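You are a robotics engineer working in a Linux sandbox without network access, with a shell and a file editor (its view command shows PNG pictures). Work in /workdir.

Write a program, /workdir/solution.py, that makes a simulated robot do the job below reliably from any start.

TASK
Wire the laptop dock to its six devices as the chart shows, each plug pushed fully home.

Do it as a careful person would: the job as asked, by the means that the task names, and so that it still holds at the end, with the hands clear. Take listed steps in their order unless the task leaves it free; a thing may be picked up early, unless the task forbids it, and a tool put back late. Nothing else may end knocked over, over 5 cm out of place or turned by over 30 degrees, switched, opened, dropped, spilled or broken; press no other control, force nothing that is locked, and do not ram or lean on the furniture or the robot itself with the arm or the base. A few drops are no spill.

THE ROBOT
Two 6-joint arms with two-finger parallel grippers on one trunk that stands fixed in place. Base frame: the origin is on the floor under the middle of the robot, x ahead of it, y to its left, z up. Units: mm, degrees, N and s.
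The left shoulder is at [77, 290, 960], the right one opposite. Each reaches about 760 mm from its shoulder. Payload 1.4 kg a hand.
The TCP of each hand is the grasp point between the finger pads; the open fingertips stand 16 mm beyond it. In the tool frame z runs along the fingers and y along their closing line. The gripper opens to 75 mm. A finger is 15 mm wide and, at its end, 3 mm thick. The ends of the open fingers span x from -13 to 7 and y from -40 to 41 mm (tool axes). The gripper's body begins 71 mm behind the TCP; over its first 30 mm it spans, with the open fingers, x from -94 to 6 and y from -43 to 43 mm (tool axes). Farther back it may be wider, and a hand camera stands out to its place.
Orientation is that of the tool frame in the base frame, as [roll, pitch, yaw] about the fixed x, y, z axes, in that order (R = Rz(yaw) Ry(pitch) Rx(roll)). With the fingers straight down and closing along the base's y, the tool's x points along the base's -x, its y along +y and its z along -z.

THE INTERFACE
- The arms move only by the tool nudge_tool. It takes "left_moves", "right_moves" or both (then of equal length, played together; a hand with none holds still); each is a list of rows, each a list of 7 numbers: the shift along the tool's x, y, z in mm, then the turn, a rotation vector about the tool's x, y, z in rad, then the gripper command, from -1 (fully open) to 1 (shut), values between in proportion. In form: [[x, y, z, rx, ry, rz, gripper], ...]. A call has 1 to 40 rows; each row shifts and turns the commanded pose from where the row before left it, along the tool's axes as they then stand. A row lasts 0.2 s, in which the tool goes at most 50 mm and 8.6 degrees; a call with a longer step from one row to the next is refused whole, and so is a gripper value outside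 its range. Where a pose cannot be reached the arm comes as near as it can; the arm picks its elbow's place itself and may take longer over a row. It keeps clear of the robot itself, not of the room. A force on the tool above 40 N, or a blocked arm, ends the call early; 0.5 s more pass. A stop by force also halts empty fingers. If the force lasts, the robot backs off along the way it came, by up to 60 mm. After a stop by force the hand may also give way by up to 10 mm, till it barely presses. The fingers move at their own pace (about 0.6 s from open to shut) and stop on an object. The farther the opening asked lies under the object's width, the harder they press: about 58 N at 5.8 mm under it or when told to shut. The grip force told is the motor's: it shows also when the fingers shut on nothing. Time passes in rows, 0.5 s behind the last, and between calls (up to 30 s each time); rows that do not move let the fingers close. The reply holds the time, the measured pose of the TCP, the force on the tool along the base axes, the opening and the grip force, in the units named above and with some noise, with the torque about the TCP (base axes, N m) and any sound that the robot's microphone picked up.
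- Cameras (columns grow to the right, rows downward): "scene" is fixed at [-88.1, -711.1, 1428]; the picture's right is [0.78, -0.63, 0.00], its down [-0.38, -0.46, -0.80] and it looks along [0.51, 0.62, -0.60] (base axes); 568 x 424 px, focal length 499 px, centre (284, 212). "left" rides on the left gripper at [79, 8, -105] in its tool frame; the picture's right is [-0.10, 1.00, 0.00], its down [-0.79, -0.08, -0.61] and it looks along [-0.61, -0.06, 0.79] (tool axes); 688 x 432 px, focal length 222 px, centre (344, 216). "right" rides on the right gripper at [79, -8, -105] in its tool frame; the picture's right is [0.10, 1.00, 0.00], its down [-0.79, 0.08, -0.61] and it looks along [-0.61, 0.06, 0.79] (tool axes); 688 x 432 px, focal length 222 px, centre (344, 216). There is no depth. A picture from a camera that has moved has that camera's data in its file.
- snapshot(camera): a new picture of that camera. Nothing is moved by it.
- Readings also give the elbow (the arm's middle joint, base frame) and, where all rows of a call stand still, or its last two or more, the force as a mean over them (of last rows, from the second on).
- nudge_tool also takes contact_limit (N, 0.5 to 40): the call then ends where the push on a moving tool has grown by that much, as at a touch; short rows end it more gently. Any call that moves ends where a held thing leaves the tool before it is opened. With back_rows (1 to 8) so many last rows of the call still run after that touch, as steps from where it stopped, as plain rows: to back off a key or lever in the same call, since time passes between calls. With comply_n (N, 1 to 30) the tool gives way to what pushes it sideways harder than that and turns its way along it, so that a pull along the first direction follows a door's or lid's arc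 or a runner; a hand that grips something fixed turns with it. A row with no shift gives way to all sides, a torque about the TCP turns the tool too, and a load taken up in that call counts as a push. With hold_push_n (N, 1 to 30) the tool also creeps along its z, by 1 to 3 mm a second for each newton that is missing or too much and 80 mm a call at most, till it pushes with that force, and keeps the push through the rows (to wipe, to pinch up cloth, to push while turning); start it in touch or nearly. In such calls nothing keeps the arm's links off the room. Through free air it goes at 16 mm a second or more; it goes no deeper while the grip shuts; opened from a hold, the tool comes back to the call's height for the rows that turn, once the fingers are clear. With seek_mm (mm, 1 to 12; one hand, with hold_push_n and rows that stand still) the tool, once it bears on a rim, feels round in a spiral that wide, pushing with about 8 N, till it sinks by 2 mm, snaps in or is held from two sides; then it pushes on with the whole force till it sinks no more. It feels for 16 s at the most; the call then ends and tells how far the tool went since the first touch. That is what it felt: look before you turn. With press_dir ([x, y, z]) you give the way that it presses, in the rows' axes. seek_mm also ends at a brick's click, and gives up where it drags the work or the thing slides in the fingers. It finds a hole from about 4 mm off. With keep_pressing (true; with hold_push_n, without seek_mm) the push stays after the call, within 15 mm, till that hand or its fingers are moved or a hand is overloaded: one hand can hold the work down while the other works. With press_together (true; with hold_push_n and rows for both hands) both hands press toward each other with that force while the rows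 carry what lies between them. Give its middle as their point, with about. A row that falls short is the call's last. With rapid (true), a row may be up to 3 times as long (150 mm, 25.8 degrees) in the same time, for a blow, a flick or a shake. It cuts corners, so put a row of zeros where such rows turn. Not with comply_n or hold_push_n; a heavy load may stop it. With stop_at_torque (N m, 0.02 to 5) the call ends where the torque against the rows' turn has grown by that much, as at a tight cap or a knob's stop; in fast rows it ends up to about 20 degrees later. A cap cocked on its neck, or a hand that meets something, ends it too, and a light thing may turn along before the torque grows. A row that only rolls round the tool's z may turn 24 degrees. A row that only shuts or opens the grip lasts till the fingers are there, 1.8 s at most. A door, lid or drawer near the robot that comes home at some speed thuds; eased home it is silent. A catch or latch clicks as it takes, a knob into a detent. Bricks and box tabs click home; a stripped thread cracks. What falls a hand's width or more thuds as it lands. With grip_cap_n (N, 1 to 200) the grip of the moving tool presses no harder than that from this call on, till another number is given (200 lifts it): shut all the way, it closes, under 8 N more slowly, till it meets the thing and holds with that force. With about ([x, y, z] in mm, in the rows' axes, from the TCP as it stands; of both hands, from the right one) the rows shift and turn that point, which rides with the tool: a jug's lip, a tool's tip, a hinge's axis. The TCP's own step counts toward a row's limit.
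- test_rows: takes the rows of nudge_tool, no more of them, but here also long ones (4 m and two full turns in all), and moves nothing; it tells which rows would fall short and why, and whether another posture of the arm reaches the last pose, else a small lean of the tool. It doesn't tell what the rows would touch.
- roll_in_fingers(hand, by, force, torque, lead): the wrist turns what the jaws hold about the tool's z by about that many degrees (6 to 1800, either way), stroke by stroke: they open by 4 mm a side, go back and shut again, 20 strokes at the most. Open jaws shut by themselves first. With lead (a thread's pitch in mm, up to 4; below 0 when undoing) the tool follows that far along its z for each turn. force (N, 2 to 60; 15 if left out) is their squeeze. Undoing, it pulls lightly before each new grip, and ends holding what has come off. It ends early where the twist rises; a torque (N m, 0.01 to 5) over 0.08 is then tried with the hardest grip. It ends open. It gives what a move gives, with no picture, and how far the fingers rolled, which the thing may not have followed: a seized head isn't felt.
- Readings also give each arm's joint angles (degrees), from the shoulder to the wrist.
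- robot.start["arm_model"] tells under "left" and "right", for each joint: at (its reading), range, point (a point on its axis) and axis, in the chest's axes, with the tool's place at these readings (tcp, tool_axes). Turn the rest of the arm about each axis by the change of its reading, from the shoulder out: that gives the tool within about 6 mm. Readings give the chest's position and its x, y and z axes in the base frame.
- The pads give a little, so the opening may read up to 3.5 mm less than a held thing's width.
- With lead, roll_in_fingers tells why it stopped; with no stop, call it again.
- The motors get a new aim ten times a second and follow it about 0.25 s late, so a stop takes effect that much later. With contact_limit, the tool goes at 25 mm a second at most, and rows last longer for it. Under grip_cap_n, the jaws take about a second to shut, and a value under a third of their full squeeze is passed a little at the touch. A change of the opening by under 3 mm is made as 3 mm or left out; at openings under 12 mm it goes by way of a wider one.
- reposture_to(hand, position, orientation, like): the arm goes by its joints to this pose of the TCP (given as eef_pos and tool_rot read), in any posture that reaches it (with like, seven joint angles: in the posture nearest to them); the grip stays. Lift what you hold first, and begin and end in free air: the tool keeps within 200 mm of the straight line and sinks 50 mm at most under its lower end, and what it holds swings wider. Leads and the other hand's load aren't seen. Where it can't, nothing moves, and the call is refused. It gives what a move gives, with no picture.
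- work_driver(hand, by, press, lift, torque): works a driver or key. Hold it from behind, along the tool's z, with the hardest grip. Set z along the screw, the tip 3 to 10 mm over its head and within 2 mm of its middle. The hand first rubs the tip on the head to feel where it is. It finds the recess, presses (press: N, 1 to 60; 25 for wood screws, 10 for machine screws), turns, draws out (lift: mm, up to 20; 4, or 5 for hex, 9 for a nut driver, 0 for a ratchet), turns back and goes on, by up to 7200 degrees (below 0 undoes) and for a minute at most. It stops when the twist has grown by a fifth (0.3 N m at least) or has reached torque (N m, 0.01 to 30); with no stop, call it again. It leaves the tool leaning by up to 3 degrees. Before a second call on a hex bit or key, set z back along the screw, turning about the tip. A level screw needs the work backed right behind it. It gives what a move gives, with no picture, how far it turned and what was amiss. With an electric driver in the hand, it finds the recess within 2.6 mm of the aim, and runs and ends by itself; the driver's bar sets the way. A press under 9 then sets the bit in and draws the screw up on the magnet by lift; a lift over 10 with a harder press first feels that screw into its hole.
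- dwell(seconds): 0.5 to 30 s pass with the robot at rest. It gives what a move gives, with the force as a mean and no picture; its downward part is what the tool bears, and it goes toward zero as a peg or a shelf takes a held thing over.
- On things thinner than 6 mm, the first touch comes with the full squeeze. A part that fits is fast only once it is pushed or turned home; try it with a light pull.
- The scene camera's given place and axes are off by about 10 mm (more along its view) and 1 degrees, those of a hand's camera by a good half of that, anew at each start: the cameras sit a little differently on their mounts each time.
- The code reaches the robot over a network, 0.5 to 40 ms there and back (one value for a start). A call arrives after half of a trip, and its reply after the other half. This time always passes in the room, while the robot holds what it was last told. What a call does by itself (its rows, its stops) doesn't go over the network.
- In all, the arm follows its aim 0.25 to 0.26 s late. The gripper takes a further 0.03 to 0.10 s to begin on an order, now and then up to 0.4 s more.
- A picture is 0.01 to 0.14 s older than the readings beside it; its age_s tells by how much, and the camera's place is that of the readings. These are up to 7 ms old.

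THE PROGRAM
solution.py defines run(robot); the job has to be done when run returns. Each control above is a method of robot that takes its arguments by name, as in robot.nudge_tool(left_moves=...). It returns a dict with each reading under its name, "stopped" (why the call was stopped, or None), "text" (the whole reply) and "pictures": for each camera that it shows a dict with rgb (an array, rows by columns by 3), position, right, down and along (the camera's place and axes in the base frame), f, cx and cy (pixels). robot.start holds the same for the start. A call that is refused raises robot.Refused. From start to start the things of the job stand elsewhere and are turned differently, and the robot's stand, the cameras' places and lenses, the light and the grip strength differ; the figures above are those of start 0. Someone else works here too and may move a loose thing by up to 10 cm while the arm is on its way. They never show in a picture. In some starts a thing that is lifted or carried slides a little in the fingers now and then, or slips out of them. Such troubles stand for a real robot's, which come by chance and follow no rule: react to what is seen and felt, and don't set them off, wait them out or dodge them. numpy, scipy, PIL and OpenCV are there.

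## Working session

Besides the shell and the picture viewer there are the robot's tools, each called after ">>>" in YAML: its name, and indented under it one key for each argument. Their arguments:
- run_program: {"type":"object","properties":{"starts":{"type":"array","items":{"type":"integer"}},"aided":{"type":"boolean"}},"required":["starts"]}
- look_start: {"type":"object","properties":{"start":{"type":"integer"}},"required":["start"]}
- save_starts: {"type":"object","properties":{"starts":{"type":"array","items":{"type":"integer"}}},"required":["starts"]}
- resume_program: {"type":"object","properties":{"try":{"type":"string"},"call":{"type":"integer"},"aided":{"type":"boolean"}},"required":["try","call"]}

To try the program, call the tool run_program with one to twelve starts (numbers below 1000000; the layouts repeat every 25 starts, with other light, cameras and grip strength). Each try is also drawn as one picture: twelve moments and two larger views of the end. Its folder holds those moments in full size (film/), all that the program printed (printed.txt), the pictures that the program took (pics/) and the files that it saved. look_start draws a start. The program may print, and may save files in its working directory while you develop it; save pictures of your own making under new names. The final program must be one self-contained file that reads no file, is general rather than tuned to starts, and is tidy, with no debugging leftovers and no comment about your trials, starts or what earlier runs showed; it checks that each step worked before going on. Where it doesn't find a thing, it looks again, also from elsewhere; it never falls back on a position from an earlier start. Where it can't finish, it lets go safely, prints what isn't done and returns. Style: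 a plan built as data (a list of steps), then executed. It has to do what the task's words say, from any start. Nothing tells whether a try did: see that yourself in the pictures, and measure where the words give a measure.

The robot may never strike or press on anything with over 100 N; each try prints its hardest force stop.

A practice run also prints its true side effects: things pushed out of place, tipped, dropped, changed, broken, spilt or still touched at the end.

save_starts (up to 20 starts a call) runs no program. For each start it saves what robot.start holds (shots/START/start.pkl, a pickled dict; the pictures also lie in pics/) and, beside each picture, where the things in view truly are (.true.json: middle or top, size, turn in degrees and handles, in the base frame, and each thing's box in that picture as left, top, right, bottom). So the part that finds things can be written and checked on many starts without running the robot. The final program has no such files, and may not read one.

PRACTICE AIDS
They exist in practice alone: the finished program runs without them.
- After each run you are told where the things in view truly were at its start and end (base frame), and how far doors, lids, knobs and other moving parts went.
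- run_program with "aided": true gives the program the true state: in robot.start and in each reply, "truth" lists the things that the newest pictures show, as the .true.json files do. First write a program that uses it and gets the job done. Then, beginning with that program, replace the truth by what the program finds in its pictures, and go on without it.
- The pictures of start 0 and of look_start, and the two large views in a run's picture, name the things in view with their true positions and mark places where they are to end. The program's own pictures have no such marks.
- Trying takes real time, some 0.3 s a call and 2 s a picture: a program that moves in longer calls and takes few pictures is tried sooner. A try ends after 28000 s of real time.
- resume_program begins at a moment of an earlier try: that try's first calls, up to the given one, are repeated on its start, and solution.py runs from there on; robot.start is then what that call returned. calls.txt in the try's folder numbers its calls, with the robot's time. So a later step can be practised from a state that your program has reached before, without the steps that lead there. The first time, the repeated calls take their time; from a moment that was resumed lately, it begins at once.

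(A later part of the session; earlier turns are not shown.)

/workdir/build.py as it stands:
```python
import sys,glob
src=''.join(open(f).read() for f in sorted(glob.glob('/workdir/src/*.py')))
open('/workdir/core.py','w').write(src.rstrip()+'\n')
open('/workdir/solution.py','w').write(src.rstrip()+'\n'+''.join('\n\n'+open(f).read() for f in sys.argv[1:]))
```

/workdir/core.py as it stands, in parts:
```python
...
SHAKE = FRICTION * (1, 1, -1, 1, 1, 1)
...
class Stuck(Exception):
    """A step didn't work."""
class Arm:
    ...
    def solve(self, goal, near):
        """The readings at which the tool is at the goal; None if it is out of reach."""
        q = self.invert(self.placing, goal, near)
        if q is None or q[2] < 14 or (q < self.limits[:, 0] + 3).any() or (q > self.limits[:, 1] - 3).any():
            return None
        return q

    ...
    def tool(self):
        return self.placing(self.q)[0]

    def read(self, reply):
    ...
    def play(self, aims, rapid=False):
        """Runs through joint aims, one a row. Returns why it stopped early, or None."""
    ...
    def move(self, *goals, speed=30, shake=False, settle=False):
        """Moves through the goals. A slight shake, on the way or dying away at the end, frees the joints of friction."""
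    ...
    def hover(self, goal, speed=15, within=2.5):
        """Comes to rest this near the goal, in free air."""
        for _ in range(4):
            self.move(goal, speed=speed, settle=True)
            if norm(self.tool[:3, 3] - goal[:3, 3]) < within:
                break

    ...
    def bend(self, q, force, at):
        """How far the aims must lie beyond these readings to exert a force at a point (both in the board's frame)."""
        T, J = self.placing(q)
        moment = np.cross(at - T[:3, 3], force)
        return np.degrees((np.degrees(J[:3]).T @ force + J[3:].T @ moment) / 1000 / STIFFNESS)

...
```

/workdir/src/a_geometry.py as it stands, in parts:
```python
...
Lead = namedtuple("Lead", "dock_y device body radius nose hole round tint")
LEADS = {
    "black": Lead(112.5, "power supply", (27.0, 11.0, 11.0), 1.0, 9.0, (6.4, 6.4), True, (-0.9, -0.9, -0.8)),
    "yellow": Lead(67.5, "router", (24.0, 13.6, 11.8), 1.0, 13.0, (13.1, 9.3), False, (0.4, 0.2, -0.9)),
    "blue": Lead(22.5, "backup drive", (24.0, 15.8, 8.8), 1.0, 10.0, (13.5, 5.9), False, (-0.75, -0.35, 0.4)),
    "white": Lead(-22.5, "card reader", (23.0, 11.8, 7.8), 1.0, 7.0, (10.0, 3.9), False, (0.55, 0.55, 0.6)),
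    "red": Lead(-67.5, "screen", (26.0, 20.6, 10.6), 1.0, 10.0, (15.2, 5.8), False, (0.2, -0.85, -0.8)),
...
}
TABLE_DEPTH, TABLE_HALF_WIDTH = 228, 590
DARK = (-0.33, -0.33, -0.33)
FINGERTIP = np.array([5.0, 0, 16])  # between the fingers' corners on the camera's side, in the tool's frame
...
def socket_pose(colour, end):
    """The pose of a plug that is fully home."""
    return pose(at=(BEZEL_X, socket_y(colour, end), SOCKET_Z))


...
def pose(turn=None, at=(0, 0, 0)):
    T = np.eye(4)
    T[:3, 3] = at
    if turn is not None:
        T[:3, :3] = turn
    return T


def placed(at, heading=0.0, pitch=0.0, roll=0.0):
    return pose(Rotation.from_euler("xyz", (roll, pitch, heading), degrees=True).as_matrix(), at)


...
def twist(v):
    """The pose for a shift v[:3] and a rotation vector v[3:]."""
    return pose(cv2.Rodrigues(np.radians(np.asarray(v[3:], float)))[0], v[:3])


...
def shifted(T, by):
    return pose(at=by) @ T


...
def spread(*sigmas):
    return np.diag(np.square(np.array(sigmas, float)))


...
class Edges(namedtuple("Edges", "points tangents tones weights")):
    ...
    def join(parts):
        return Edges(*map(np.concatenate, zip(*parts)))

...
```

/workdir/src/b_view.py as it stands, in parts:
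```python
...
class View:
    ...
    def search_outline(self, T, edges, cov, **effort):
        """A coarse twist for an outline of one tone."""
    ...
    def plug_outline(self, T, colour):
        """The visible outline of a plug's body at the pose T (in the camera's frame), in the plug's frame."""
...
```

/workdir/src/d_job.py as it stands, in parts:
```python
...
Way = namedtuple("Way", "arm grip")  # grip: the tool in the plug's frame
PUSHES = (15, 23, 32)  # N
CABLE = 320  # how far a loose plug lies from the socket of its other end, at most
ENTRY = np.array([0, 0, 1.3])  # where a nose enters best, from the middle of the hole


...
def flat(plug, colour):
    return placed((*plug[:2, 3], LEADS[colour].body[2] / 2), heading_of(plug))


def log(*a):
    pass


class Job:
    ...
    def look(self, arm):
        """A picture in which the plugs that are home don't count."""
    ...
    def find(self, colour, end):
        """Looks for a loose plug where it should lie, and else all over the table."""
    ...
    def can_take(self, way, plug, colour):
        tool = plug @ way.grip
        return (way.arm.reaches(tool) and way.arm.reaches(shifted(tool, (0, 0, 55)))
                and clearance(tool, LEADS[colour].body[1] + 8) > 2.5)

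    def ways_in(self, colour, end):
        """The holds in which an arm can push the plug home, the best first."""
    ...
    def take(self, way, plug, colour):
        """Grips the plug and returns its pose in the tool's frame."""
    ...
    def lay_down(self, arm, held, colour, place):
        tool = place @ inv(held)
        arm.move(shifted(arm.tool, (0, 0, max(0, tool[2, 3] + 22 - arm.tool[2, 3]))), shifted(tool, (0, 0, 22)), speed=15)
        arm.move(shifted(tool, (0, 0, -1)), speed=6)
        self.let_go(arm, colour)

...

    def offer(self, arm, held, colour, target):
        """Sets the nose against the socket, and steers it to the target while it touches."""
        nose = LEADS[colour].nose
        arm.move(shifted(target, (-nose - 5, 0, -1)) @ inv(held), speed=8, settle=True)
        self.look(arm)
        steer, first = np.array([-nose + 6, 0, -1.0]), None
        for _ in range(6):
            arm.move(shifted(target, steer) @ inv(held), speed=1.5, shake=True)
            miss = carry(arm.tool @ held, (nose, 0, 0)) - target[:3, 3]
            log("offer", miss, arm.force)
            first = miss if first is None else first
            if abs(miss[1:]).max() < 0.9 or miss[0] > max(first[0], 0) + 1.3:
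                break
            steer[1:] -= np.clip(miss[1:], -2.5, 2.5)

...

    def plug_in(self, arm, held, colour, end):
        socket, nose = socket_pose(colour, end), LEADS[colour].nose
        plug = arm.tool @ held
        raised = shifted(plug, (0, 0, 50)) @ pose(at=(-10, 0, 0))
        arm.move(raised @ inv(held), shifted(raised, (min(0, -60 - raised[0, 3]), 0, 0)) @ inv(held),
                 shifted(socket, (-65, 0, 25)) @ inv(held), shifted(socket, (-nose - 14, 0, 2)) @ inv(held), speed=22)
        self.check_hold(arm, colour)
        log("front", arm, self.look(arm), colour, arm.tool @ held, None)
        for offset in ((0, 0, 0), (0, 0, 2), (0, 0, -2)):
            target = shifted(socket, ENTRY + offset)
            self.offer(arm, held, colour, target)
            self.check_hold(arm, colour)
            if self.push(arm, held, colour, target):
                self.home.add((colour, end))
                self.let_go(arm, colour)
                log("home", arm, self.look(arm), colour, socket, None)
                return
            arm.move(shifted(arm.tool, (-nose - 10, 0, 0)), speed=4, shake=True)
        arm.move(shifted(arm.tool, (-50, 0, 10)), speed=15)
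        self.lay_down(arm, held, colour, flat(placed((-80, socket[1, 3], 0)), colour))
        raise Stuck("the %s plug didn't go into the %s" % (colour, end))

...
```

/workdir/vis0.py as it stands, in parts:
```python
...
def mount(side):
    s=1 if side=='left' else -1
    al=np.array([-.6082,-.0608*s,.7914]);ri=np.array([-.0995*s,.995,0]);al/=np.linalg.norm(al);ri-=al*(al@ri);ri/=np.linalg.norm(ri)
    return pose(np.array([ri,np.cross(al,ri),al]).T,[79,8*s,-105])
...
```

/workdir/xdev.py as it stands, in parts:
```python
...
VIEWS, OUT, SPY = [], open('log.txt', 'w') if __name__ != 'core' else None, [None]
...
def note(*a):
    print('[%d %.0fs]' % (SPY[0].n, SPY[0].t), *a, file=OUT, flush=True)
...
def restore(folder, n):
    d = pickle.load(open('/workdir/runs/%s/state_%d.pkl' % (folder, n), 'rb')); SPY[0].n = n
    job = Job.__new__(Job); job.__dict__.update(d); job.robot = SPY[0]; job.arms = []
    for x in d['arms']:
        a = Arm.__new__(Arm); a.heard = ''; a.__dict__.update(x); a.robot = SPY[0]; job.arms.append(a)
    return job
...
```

```bash
cd /workdir; cat runs/007_start0/printed.txt | cut -c1-250 | head -40; ls runs/012_start2 runs/013_start2; for e in e7 e8 e9; do echo == $e; head -30 $e.py | cut -c1-220; done
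```

```text
(-16.0 356.1 29.8 | r0.2 p0.5 y-0.3)
time: 74.0
left_eef_pos: [528.3, 268.1, 791.7]
left_tool_rot: [174.1, 17.1, -179.9]
left_ft_force: [-13.2, 4.4, 2.4]
left_mean force: [-11.76, 1.62, 5.19]
left_wrist_torque: [0.09, 0.01, 0.09]
left_gripper_width: 9.9
left_grip_force: 58.5
left_joint angles: [6.0, 47.4, 0.0, 80.9, 35.3, 97.7, 6.0]
left_elbow: [272.9, 276.8, 1139.0]
right_eef_pos: [315.3, -393.2, 951.7]
right_tool_rot: [177.8, -4.1, -177.9]
right_ft_force: [1.2, -0.1, 0.2]
right_mean force: [1.45, -0.18, 0.14]
right_wrist_torque: [0.0, -0.01, -0.01]
right_gripper_width: 0.0
right_grip_force: 41.4
right_joint angles: [-17.4, 13.5, 0.0, 96.8, 74.3, 89.3, -19.4]
right_elbow: [138.1, -324.0, 1217.1]
left joints allow a turn about the tool's z of: [120.0, -110.0]
the left tool went since the first touch: [3.8, -2.6, 4.8]
chest position: [-0.2, 0.0, 959.9]
chest axes: [[1.0, 0.0, 0.0002], [0.0, 1.0, -0.0001], [-0.0002, 0.0001, 1.0]]
(-2.3 351.0 32.8 | r5.4 p13.6 y1.9) [-13.03   4.89   2.4 ] [  2.3   11.21 -25.75  28.9    5.09   2.11]
board True 0.84/117 [-1.48  0.3   0.3  -0.4  -0.21 -0.1 ] (-3.3 353.3 32.1 | r5.6 p13.9 y2.1)
(-3.3 353.3 32.0 | r5.6 p14.0 y2.1) [-12.67   3.78   2.8 ] [  2.3   11.24 -25.79  28.92   5.09   2.1 ]
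(-3.3 353.3 32.0 | r5.6 p14.0 y2.1) [-13.32   5.     3.1 ] [  2.28  11.24 -25.79  28.92   5.04   2.09]
(9.4 351.2 34.8 | r5.1 p11.2 y2.0) [-11.17   3.62   1.9 ] [  2.33  11.26 -25.92  26.24   4.91   2.12]
board True 0.86/140 [-1.82  0.25  0.75 -0.22 -0.2  -0.06] (8.9 352.1 35.4 | r5.1 p11.2 y2.0)
[  0.55   0.05  -0.04 -10.93  -3.27   0.5 ]
board True 0.81/163 [ 1.12 -0.03 -0.45  0.15  0.09  0.02] (48.8 327.8 83.6 | r0.3 p-0.0 y-0.2)
runs/012_start2:
calls.txt
film
film.png
log.pkl
log.txt
pics
printed.txt
solution.py

runs/013_start2:
calls.txt
film
film.png
log.pkl
log.txt
pics
printed.txt
solution.py
== e7
def run(robot):
    robot = Spy(robot)
    try:
        arms, kw = restore(6, 'front', robot); L, R = arms; A = L; colour = 'black'; lead = LEADS[colour]
        G = grip_on(colour); held = inv(G) @ pose(at=(1.2, 0, 0)); S = socket_pose(colour, lead.device)
        T = lambda *d: shifted(S @ inv(held), d)
        e = lambda *d: untwist(inv(shifted(S, d)) @ A.tool @ held)
        for name, o in (('ff0', dict(ff=0)), ('ff.5', dict(ff=.5)), ('ff.7', dict(ff=.7)), ('sh1', dict(ff=0, shake=1)), ('sh1.4', dict(ff=0, shake=1.4)), ('sh1+ff', dict(ff=.3, shake=1))):
            for i in range(2):
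                A.move(T(-24, 0, 0), speed=8, settle=7); a = e(-24, 0, 0)
                A.move(T(-16, 0, 0), speed=1.5, **o); print(name, a, e(-16, 0, 0))
        for dy, dz in ((0, 0), (2, 0), (4, 0), (-3, 0), (0, 3), (0, -3), (0, 5), (-5, 0), (0, -5)):
            A.move(shifted(A.tool, (-8, 0, 0)), T(-16, dy, dz), speed=4, settle=7); a = e(0, 0, 0)
            A.move(T(-10, dy, dz), speed=1.5, ff=.3, shake=1); b = e(0, 0, 0)
            A.move(T(-3, dy, dz), speed=1.5, ff=.3, shake=1); print(dy, dz, a[:3], b[:3], e(0, 0, 0), A.force)
        A.move(shifted(A.tool, (-8, 0, 0)), T(-16, 0, 0), speed=4, settle=7); v = A.look()
        A.move(T(-3, 0, 0), speed=1.5, ff=.3, shake=1); print(e(0, 0, 0), A.force)
        q = A.solve(T(0, 0, 0))
        for F in (4, 8, 12, 16, 20, 24, 28, 32):
            A.play(list(np.linspace(A.aim, q + A.bias + A.bend(q, np.array([F, 0, 0.]), S[:3, 3]), 3)[1:])); print(F, e(0, 0, 0), A.force, A.aim - A.q)
        v = A.look(); print(fitinfo(v), e(0, 0, 0)); keep('in', A, v, P=S, colour=colour)
        A.play(list(np.linspace(A.aim, A.q + A.bias, 6)[1:])); print(e(0, 0, 0), A.force)
        A.open_to(26)
        v = A.look(); print(fitinfo(v), e(0, 0, 0)); keep('open', A, v, P=S, colour=colour)
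        A.move(shifted(A.tool, (-10, 0, 35)))
        v = A.look(); print(fitinfo(v)); keep('off', A, v, P=S, colour=colour)
    finally:
        dump()
== e8
def run(robot):
    robot = Spy(robot)
    try:
        arms = [Arm(robot, s) for s in ('left', 'right')]
        for A in arms:
            print('calibrate', A.calibrate(View(robot.start['pictures'][A.side], A.mount, A.opening)))
            A.set_opening(0)
        def base(A, y): A.move(A.to_board @ hand((335, y * A.sign, 930)), speed=45)
        base(arms[1], 380)
        for A in arms:
            base(A, 110)
            v = A.snapshot(); print('find', A.find_board(v), fitinfo(v), show(inv(A.to_board))); keep('find', A, v)
            y0 = (A.to_board @ (400, 230 * A.sign, 0, 1))[1]
            for at, h, t in (((-110, y0, 120), 0, 20), ((-90, y0, 100), 50, 25), ((-90, y0, 100), -50, 25)):
                A.move(hand(at, h, t), speed=45); v = A.look(); print(fitinfo(v)); keep('cal', A, v)
            for y in (90, 380):
                base(A, y); v = A.look(); print(fitinfo(v)); keep('survey', A, v, truth=robot.last_truth)
            print(A.errors)
        save('begin', robot, arms)
    finally:
        dump()
== e9
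def experiment(robot):
    job = restore('011_start2', 23); A = job.arms[0]
    np.set_printoptions(precision=2)
    front = hand((-3, 90, 26), 0, 30); rest = shifted(front, (-20, 0, 0))
    A.set_opening(0); A.travel(rest); A.look()
    def dither():
        A.play([A.aim + SHAKE * s * (-1) ** i for i, s in enumerate(np.linspace(1.9, 0.7, 7))] + [A.aim])
    def series(tag, n=3):
        for i in range(n):
            dither(); note('   ', tag, 'aim-q', A.aim - A.q, A.force)
    series('before', 2)
    for prof, kw in (([4, 8, 12, 15, 15, 15, 12, 8, 4, 1], {}), ([4, 8, 12, 16, 20, 20, 20, 20, 20, 20, 20], {}), ([4, 8, 12, 15, 30, 30, 15, 10, 5, 1], dict(rapid=True)), ([4, 8, 12, 15, 30, 30, 30, 15, 10, 5, 1], dict(
        A.move(shifted(front, (6, 0, 0)), speed=3, shake=True)
        q = A.q.copy(); at = carry(A.tool, FINGERTIP); b = A.bend(q, np.array([1, 0, -0.1]), at); T0 = A.tool
        aims = [q + A.bias + f * b for f in prof]; rows = []; last = A.forward(A.aim)[0]
        for a in aims:
            T = A.forward(a)[0]; s = untwist(inv(last) @ T); rows.append([*map(float, s[:3]), *map(float, np.radians(s[3:])), 1.0]); last = T
        rep = robot.nudge_tool(left_moves=rows, **kw); A.read(rep); A.aim = aims[-1]
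        note(prof, 'force', A.force, 'moved', A.tool[:3, 3] - T0[:3, 3], 'dq', A.q - q)
        if rep['stopped']:
            A.aim = A.q.copy(); print(rep['text'])
            for i in range(4):
                A.read(robot.dwell(seconds=0.5)); note('   dwell', A.force, A.tool[:3, 3] - T0[:3, 3], 'dq', A.q - q)
        A.move(rest, speed=8); note('    back aim-q', A.aim - A.q)
        series('after')
        A.bias = A.aim - A.q
```

```bash
cd /workdir; python3 - <<'E'
import re
p='src/a_geometry.py';s=open(p).read()
a=s.index('    "black": Lead(');b=s.index('}\nTABLE_DEPTH')
s=s[:a]+'''    "black": Lead(112.5, "power supply", (27.0, 10.5, 11.0), 3.75, 9.0, (6.4, 6.4), True, (-0.9, -0.9, -0.8)),
    "yellow": Lead(67.5, "router", (23.5, 13.3, 12.4), 2.5, 13.0, (13.1, 9.3), False, (0.4, 0.2, -0.9)),
    "blue": Lead(22.5, "backup drive", (24.2, 15.4, 8.8), 2.5, 9.7, (13.5, 5.9), False, (-0.75, -0.35, 0.4)),
    "white": Lead(-22.5, "card reader", (22.7, 12.3, 7.7), 2.5, 7.0, (10.0, 3.9), False, (0.55, 0.55, 0.6)),
    "red": Lead(-67.5, "screen", (26.7, 20.5, 10.6), 2.0, 9.3, (15.2, 5.8), False, (0.2, -0.85, -0.8)),
    "green": Lead(-112.5, "speaker", (23.0, 10.1, 9.6), 3.0, 14.0, (4.3, 4.3), True, (-0.77, 0.03, -0.5)),
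'''+s[b:]
open(p,'w').write(s)
p='src/d_job.py';s=open(p).read()
a=s.index('    def offer(');b=s.index('    def plug_in(')
s=s[:a]+'''    def seen_in_hand(self, arm, held, colour):
        """The plug's pose in the fingers, corrected by its outline in a new picture."""
        view = self.look(arm)
        seen, cov = inv(arm.mount) @ held, spread(2, 1.5, 2.5, 1, 2, 1)
        start, _ = view.search_outline(seen, view.plug_outline(seen, colour), cov)
        for _ in range(2):
            fit = view.fit(seen, view.plug_outline(seen @ twist(start), colour), cov, start)
            start = fit.twist
        log("hand", arm, view, colour, arm.tool @ held @ twist(fit.twist), fit)
        return held @ twist(fit.twist) if fit.share > 0.5 else held

    @staticmethod
    def lean(arm, held, plugs, forces, shake=0, rapid=False):
        """Leads the plug through these poses while pushing it on with these forces. Returns where it then is."""
        q, aims = arm.q, []
        for i, (plug, force) in enumerate(zip(plugs, forces)):
            q = arm.solve(plug @ inv(held), q)
            if q is None:
                raise Stuck("the socket is out of the %s arm's reach" % arm.side)
            aims.append(q + arm.bias + arm.bend(q, force * PUSH, plug[:3, 3]) + shake * (-1) ** i * SHAKE * (i < len(plugs) - 1))
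        arm.play(aims, rapid)
        return (arm.tool @ held)[:3, 3]

'''+s[b:]
s=s.replace('''PUSHES = (15, 23, 32)  # N
''','''PUSH = np.array([1, 0, -0.05])
''').replace('''ENTRY = np.array([0, 0, 1.3])  # where a nose enters best, from the middle of the hole
''','')
open(p,'w').write(s)
E
cat > e11.py <<'E'
def experiment(robot):
    job = restore('011_start2', 23)
    for colour, end in (('white', 'dock'), ('green', 'dock'), ('blue', 'dock')):
        plug = job.find(colour, end); way = next(w for w in job.ways_in(colour, end) if job.can_take(w, plug, colour)); arm = way.arm
        held = job.take(way, plug, colour)
        socket, nose = socket_pose(colour, end), LEADS[colour].nose; mouth = shifted(socket, (-nose, 0, 0))
        plug = arm.tool @ held; raised = shifted(plug, (0, 0, 50)) @ pose(at=(-10, 0, 0))
        arm.move(raised @ inv(held), shifted(raised, (min(0, -60 - raised[0, 3]), 0, 0)) @ inv(held), shifted(socket, (-65, 0, 25)) @ inv(held), shifted(mouth, (-12, 0, 4)) @ inv(held), speed=22, settle=True)
        held = job.seen_in_hand(arm, held, colour)
        for k, (dy, F) in enumerate([(0, 1.5), (1.2, 1.5), (-1.2, 1.5), (0, 0.7), (0, 3), (2.4, 1.5), (-2.4, 1.5)]):
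            m = shifted(mouth, (0, dy, 0))
            arm.hover(shifted(m, (-6, 0, 4.5)) @ inv(held), speed=5, within=1.8)
            arm.move(shifted(m, (4.5 if k == 0 else 2, 0, 4.5)) @ inv(held), speed=2, shake=True)
            at = (arm.tool @ held)[:3, 3] - mouth[:3, 3]; out = [at]
            if k == 0:
                ray = held[:3, 3] - arm.mount[:3, 3]; ray = ray / (arm.tool[:3, :3] @ ray)[0]; held = shifted(held, -at[0] * ray)
                at = (arm.tool @ held)[:3, 3] - mouth[:3, 3]; out.append(at)
            steer = -np.clip(at[1] - dy, -2, 2)
            for z in np.arange(4.5, -5, -1.5):
                at = job.lean(arm, held, [shifted(m, (0, steer, z - d)) for d in (0.4, 0.8, 1.2, 1.5, 1.5)], [F] * 5, shake=1) - mouth[:3, 3]
                steer = np.clip(steer - np.clip(at[1] - dy, -2, 2), -5, 5); out.append(at)
            note(colour, 'dy', dy, 'F', F, 'steer %.1f' % steer); print(np.array(out).T, file=OUT)
            here = arm.tool @ held
            job.lean(arm, held, [here] * 3 + [shifted(here, (-d, 0, 0)) for d in (2, 4, 6, 8, 8)], [0, -1, -1.5, -1.5, -1, -1, 0, 0], shake=1)
            note('  out', (arm.tool @ held)[:3, 3] - mouth[:3, 3])
        job.seen_in_hand(arm, held, colour)
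        arm.move(shifted(arm.tool, (-70, 0, 10)), speed=15)
        job.lay_down(arm, held, colour, flat(placed((-110, socket[1, 3], 0)), colour))
E
python3 build.py xdev.py e11.py
```

```text
(no output)
```

>>> resume_program:
  try: "011_start2"
  call: 23
  aided: true

```text
start 2: the program ran to its end; ended at 559 s after 309 calls; force stops 0; side effects: none; picture: runs/016_start2/film.png
truly, at the start (base frame, mm): black lead middle [358.0, 194.0, 743.0]; black plug middle [366.0, 381.0, 745.0], turned -3.0 degrees; black plug middle [350.0, 9.0, 745.0], turned 177.0 degrees; yellow lead middle [433.0, -270.0, 743.0]; yellow plug middle [442.0, -81.0, 746.0], turned -3.0 degrees; yellow plug middle [424.0, -459.0, 746.0], turned 177.0 degrees; blue lead middle [507.0, 218.0, 743.0]; blue plug middle [504.0, 405.0, 744.0], turned 1.0 degrees; blue plug middle [509.0, 31.0, 744.0], turned -179.0 degrees; white lead middle [483.0, -233.0, 743.0]; white plug middle [502.0, -47.0, 744.0], turned -6.0 degrees; white plug middle [465.0, -419.0, 744.0], turned 174.0 degrees; red lead middle [423.0, 173.0, 743.0]; red plug middle [413.0, 358.0, 745.0], turned 3.0 degrees; red plug middle [433.0, -13.0, 745.0], turned -177.0 degrees; green lead middle [370.0, -236.0, 743.0]
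truly, at the end (base frame, mm): black lead middle [358.0, 194.0, 743.0]; black plug middle [350.0, 9.0, 745.0], turned 177.0 degrees; yellow lead middle [433.0, -270.0, 743.0]; yellow plug middle [443.0, -82.0, 746.0], turned -3.0 degrees; yellow plug middle [424.0, -459.0, 746.0], turned 177.0 degrees; blue lead middle [418.0, 137.0, 747.0]; blue plug middle [486.0, 303.0, 744.0], turned -31.0 degrees; blue plug middle [444.0, -33.0, 755.0], turned -135.0 degrees; white lead middle [408.0, -192.0, 744.0]; white plug middle [445.0, -50.0, 744.0], turned -67.0 degrees; white plug middle [462.0, -363.0, 744.0], turned -164.0 degrees; red lead middle [423.0, 173.0, 743.0]; red plug middle [433.0, -13.0, 745.0], turned -177.0 degrees; green lead middle [361.0, -248.0, 744.0]; green plug middle [441.0, -142.0, 750.0], turned -86.0 degrees; green plug middle [366.0, -426.0, 745.0], turned 178.0 degrees
```

```bash
cd /workdir; grep -v "sight\|survey" runs/016_start2/log.txt | cut -c1-190
```

```text
[31 48s] down [ 0.9 -3.4  0.1] [ 0.  -0.3  3.3]
[33 49s] shut -0.50
[35 55s] hand white (-19.9 -23.2 33.4 | r-0.3 p0.2 y0.0) share 0.88/7 d [ 0.1  0.   0.7  0.  -0.1  0. ] board 0.95/340 [-0.9  0.7 -0.4 -0.1 -0.   0.3] open 11.6 TRUE [-31.5 -19.7  34. ] y0.0
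[44 70s] white dy 0 F 1.5 steer 2.6
[[-0.1 -0.   0.5  0.5  0.4  0.7  0.8  0.6  0.7]
 [-0.8 -0.8 -0.5 -0.5  0.1 -0.3 -0.4 -0.1 -0.1]
 [ 4.2  4.2  2.6  2.6  2.5  2.3  2.   2.1  1.9]]
[45 72s]   out [-0.7  1.4  2.3]
[57 94s] white dy 1.2 F 1.5 steer 1.6
[[-0.1  0.7  0.3  0.3  0.2  0.9  0.9  0.8]
 [ 2.1  1.4  1.3  0.9  0.7  0.4  0.4  0.8]
 [ 7.6  7.4  6.1  5.5  4.3  3.1  2.8  3.1]]
[58 96s]   out [-1.6  2.4  3.6]
[70 117s] white dy -1.2 F 1.5 steer 1.6
[[ 0.1  1.1  1.   1.2  0.8  1.2  1.5  1.4]
 [-1.8 -1.7 -1.3 -1.3 -0.8 -1.2 -1.6 -1.5]
 [ 5.6  4.5  4.6  4.6  4.1  4.   4.2  4. ]]
[71 119s]   out [-0.3  0.4  4.6]
[83 140s] white dy 0 F 0.7 steer 2.4
[[ 0.4  0.   0.1  0.3 -0.4 -0.   0.3  0.4]
 [ 3.1  0.4 -1.3 -1.4  0.1 -0.6 -0.5 -1.1]
 [ 5.8  1.3  1.1  2.8  2.9  2.4  2.5  2.2]]
[84 143s]   out [-9.3 -3.5 -5.6]
[95 162s] white dy 0 F 3 steer -1.3
[[ 0.4  1.1  2.   1.9  1.8  1.7  1.9  1.7]
 [ 0.8  0.4 -0.  -0.  -0.1  0.2  0.   0. ]
 [ 8.4  6.6  6.   5.7  5.5  5.3  5.4  5.4]]
[96 164s]   out [-1.4  2.3  5.8]
[108 185s] white dy 2.4 F 1.5 steer -1.7
[[0.3 0.8 0.7 0.8 0.9 0.7 0.7 0.7]
 [3.2 3.2 2.6 2.7 2.8 2.4 2.  2.1]
 [9.  5.3 4.7 3.1 3.1 2.1 1.7 1.3]]
[109 187s]   out [-8.9  0.9 -5. ]
[121 208s] white dy -2.4 F 1.5 steer -5.0
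[[ 0.1  0.7  1.2  1.7  1.8  1.9  2.1  2. ]
 [-1.8 -1.9 -2.  -1.5 -1.6 -1.7 -1.8 -1.8]
 [10.1  7.6  7.3  6.7  6.8  6.8  6.6  6.5]]
[122 210s]   out [-5.3 -1.8  4.4]
[123 210s] hand white (-13.1 -26.3 29.5 | r0.3 p-0.6 y-0.1) share 0.50/8 d [-1.2 -0.  -3.9 -0.  -0.   0. ] board 0.95/345 [ 0.8  0.7 -0.9 -0.1  0.2  0.1] open 11.6 TRUE [-23.4 -22.3  31. ] y
[146 243s] down [ 0.1 -2.1  2. ] [-1.3 -1.3  2.9]
[148 244s] shut -1.00
[150 250s] hand green (-26.6 -112.4 36.5 | r0.3 p-0.1 y0.1) share 1.00/6 d [ 0.4 -0.9  0.8  0.   0.   0. ] board 0.94/326 [-0.1  0.2 -0.4  0.1 -0.1  0. ] open 8.9 TRUE [ -36.8 -109.    39. ]
[159 265s] green dy 0 F 1.5 steer 1.6
[[ 1.1  0.   3.2  3.5  3.4  3.4  3.5  3.7  3.3]
 [-0.4 -0.5  0.6 -0.5 -0.4 -0.8 -0.4 -0.3  0.7]
 [ 5.3  5.8  5.3  5.4  5.4  4.7  4.4  2.5  1.4]]
[160 267s]   out [-6.8 -1.6 -4.8]
[171 286s] green dy 1.2 F 1.5 steer -0.5
[[2.9 3.7 3.9 3.8 3.8 3.7 3.6 3.3]
 [3.2 2.1 1.4 0.7 0.5 0.4 0.9 0.8]
 [6.8 5.2 4.5 3.1 3.4 3.2 2.8 0.7]]
[172 288s]   out [-5.8 -0.3 -3.8]
[181 303s] green dy -1.2 F 1.5 steer -0.8
[[ 3.2  3.9  3.9  3.9  3.9  3.6  3.2  3.4]
 [ 1.4 -0.9 -1.  -1.6 -2.2 -1.9 -1.  -1. ]
 [ 9.4  7.   6.9  6.2  5.7  5.   4.5  2.9]]
[182 305s]   out [-5.8 -2.3 -1.4]
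[192 322s] green dy 0 F 0.7 steer -0.8
[[ 3.4  3.5  3.5  3.3  3.4  3.4  3.2  3.3]
 [ 2.6  0.6 -0.8 -0.4 -0.3 -0.8  0.3  0.1]
 [ 9.3  7.1  6.5  5.8  4.8  3.8  2.7  2.2]]
[193 324s]   out [-4.8 -0.1 -0.1]
[203 341s] green dy 0 F 3 steer -0.8
[[ 3.3  4.4  4.3  4.4  4.3  4.1  3.9  4. ]
 [ 0.4 -0.2  0.1 -0.1  0.1 -0.   0.3  0.2]
 [10.4 11.4 10.9  9.6  7.6  6.7  4.1  2.8]]
[204 343s]   out [-3.1  0.3 -1.1]
[215 362s] green dy 2.4 F 1.5 steer -0.9
[[1.9 3.8 3.6 3.7 3.6 3.6 3.6 3.5]
 [3.7 3.6 2.7 2.5 2.2 2.  1.9 1.5]
 [7.6 7.1 5.8 5.8 4.3 3.9 3.4 1.6]]
[216 364s]   out [-6.7  0.2 -1.4]
[225 378s] green dy -2.4 F 1.5 steer -0.2
[[ 3.4  3.8  3.6  3.7  3.7  3.7  3.5  3.2]
 [-1.3 -2.5 -2.  -2.8 -2.4 -2.4 -3.1 -2.4]
 [ 8.8  6.7  6.5  6.   4.6  4.5  3.5  2.5]]
[226 381s]   out [-6.2 -4.1 -0.5]
[227 381s] hand green (-20.3 -117.4 28.5 | r0.3 p-0.5 y-0.1) share 1.00/7 d [ 0.1 -0.1  0.2  0.   0.   0. ] board 0.95/307 [ 0.6  0.5 -0.6 -0.1 -0.1  0. ] open 8.9 TRUE [ -28.6 -112.6   30. 
[241 404s] down [-0.   1.9 -0.4] [-1.5  1.   1.4]
[243 405s] shut -0.40
[245 411s] hand blue (-21.6 20.3 35.5 | r-0.3 p1.5 y-0.3) share 0.68/13 d [ 0.6  0.1 -0.5 -0.   1.6  0. ] board 0.90/332 [ 0.6  1.4  1.2 -0.1  0.2 -0.2] open 15.0 TRUE [-34.3  23.3  37. ] y-
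[254 426s] blue dy 0 F 1.5 steer 2.4
[[-0.7 -0.   0.8  0.7  0.8  0.7  0.7  0.9  0.8]
 [-1.2 -1.2 -0.2 -0.1 -0.3 -0.4 -0.1  0.  -0.1]
 [ 5.9  5.6  0.3  0.6  0.3  0.6  0.2 -0.  -0.2]]
[255 428s]   out [-7.4  0.2 -3.8]
[266 447s] blue dy 1.2 F 1.5 steer 1.7
[[ 0.1  0.1  0.2  0.1 -0.1 -0.1 -0.  -0.1]
 [-0.5  0.3  0.9  1.4  1.4  1.4  1.4  1.5]
 [10.9  6.   4.7  3.2  3.2  3.2  2.9  2.5]]
[267 450s]   out [-8.3  1.8 -1.8]
[279 470s] blue dy -1.2 F 1.5 steer 1.0
[[-0.   0.3  0.1  0.3  0.1  0.1  0.7  0.6]
 [-1.6 -1.6 -1.7 -1.7 -1.9 -1.1 -0.3 -0.6]
 [ 9.   8.3  7.8  6.   5.4  2.8  0.2  0.1]]
[280 472s]   out [-7.8  1.1 -4.8]
[291 491s] blue dy 0 F 0.7 steer 1.4
[[-0.1  0.1  0.   0.1  0.1  0.1  0.6  0.5]
 [-0.8 -0.8 -0.4 -0.   0.4  0.5 -0.  -0.1]
 [12.4 10.7  8.5  6.2  3.6  3.1  1.6  1.5]]
[292 493s]   out [-5.8  0.6 -1.3]
[303 512s] blue dy 0 F 3 steer 4.4
[[-0.   0.8  0.8  0.7  0.6  0.8  0.9  0.9]
 [-0.2 -0.  -0.  -0.1 -0.9 -1.1 -1.2 -0.9]
 [ 7.2  7.6  7.5  7.1  4.8  3.2  1.1  0.1]]
[304 515s]   out [-7.1 -0.8 -4.4]
[314 531s] blue dy 2.4 F 1.5 steer 5.0
[[ 0.1  0.3  0.5  0.3  0.3  0.2  0.6  1.5]
 [ 1.3  1.2  1.9  1.8  1.7  2.6  1.9  1.8]
 [11.8 10.4  9.5  8.4  7.6  5.6  3.5  2.9]]
[315 533s]   out [-1.7 -0.6  3.4]
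[325 550s] blue dy -2.4 F 1.5 steer 3.1
[[-0.1  0.4  0.4  0.5  0.5  0.3  0.4  0.5]
 [-3.6 -3.3 -3.  -2.8 -2.8 -2.6 -2.1 -2.1]
 [ 7.8  7.3  5.3  5.1  5.1  3.   2.1  1.1]]
[326 552s]   out [-8.  -1.1 -4.9]
[327 552s] hand blue (-16.8 23.4 22.7 | r-0.1 p-0.0 y-0.2) share 0.62/15 d [-0.5  0.5 -1.8  0.1 -0.3 -0. ] board 0.90/290 [-0.8  0.2 -1.1 -0.1 -0.  -0.1] open 15.0 TRUE [-30.4  26.4  24. ] y
[332 559s] end
```

```bash
cd /workdir; grep "offer\|push\|front" runs/011_start2/log.txt | sed -n '36,200p' | cut -c1-90 | sed 's/stopped in row.*/STOP/; s/None board.*//' | awk '{ $2=""; print }' | paste - - | column -t -s$'\t' | cut -c1-170
```

```text
bash: column: command not found
```

```bash
cd /workdir; grep "offer\|push\|front" runs/011_start2/log.txt | sed -n '36,200p' | python3 -c "
import sys,re
for l in sys.stdin:
    b=re.findall(r'\[([^\]]*)\]',l)
    if 'front' in l: print('\n'+l.split()[3],end=': ')
    elif 'offer' in l: print('o('+','.join(b[1].split())+')',end=' ')
    else: print('P'+l.split()[3]+'('+','.join(b[1].split()[:3])+')'+('SNAP' if l.strip().endswith('True') else ''),end=' ')
"
```

```text
P23(-0.,0.9,0.4) P32(2.8,1.,0.4)SNAP 
green: o(3.,-1.5,1.8) o(3.,0.1,-0.6) P15(-3.3,-0.4,-2.3) P23(-1.2,-2.2,-2.2) P32(2.3,0.2,-2.1)SNAP 
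black: o(0.7,3.4,-1.2) o(0.9,2.5,-1.) o(1.5,0.,-0.5) P15(-2.6,-0.5,-1.3) P23(1.5,0.7,-1.3)SNAP 
yellow: o(3.2,0.1,0.8) P15(-2.,-0.1,-0.8) P23(-1.5,-0.1,-1.1) P32(-1.2,-0.5,-0.7) o(11.7,-0.5,-3.2) o(11.7,-0.2,-3.3) o(11.8,-0.3,-3.1) o(11.7,-0.1,-2.9) o(11.6,-0.3,-2.9) o(11.7,-0.6,-2.8) P15(-0.8,-0.7,-3.2) P23(-1.4,1.2,-3.2) P32(0.7,1.6,-3.1) o(13.,0.1,1.2) o(13.,-0.1,1.2) o(13.,-0.2,1.) o(13.,-0.3,0.9) o(13.1,-0.2,1.) o(13.,-0.5,1.2) P15(0.7,0.2,1.3) P23(0.6,2.4,1.1) P32(3.2,1.7,1.1)SNAP 
yellow: o(1.1,-1.8,1.1) o(1.2,-0.6,0.8) P15(-10.9,-0.7,1.9) P23(-10.7,-0.5,1.8) P32(-28.8,9.7,2.2) o(1.4,-6.3,-6.1) o(1.5,-6.7,-8.6) o(1.6,-6.3,-8.8) o(1.5,-5.3,-8.) o(1.6,-3.,-7.2) o(3.8,0.4,-5.2) P15(-0.9,-0.9,-5.5) P23(0.3,0.2,-5.9)SNAP 
red: o(4.,-1.5,-6.) o(4.1,-1.2,-6.8) o(3.9,-0.6,-4.7) o(3.3,-0.1,-1.8) o(3.2,0.8,0.) P15(-0.7,-0.9,-1.3) P23(3.5,-1.3,-1.6)SNAP 
red: o(4.,2.1,-1.8) o(0.2,-1.4,-5.4) o(0.4,-0.9,-4.2) o(1.5,-1.,-1.6) o(2.,-0.,0.5) P15(-5.4,-1.1,1.3) P23(-5.1,-1.5,1.3) P32(-15.8,-7.8,4.5) o(4.5,14.6,-8.1) o(4.6,14.1,-10.) o(4.4,10.2,-7.9) o(4.5,7.8,-7.6) o(5.,4.,-2.3) o(5.1,2.4,-1.5) P15(-4.8,5.1,-5.6) P23(-19.9,-1.3,-9.9) P32(-18.2,-2.7,-6.3) o(4.3,15.1,-1.4) o(4.,12.4,-6.9) o(4.3,9.2,-5.1) o(4.4,7.5,-3.4) o(4.5,5.,-0.2) o(4.7,2.5,0.2) P15(-5.4,3.7,0.1) P23(-22.3,-3.3,-4.6) P32(-20.9,-5.5,-1.1) 
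red: o(2.7,4.4,1.2) o(2.7,4.4,0.3) o(2.8,2.9,-1.) o(3.1,0.2,-1.) o(3.1,0.2,-1.1) o(3.,0.1,-1.2) P15(-3.7,-0.1,-1.) P23(-3.3,-0.4,-1.1) P32(-3.8,-0.8,-1.1) o(-2.,-4.5,-0.5) o(2.4,-1.1,5.6) P15(-5.9,-4.2,6.9) P23(-5.7,-4.7,7.5) P32(-14.,-11.5,15.1) o(3.1,0.9,-1.2) o(3.1,1.2,-1.2) o(3.1,0.9,-1.7) o(3.3,0.6,-1.2) o(3.3,0.5,-1.4) o(3.2,0.,-0.8) P15(-6.5,0.5,-1.) P23(-6.2,0.4,-1.2) P32(-24.6,-7.9,-1.3) 
```

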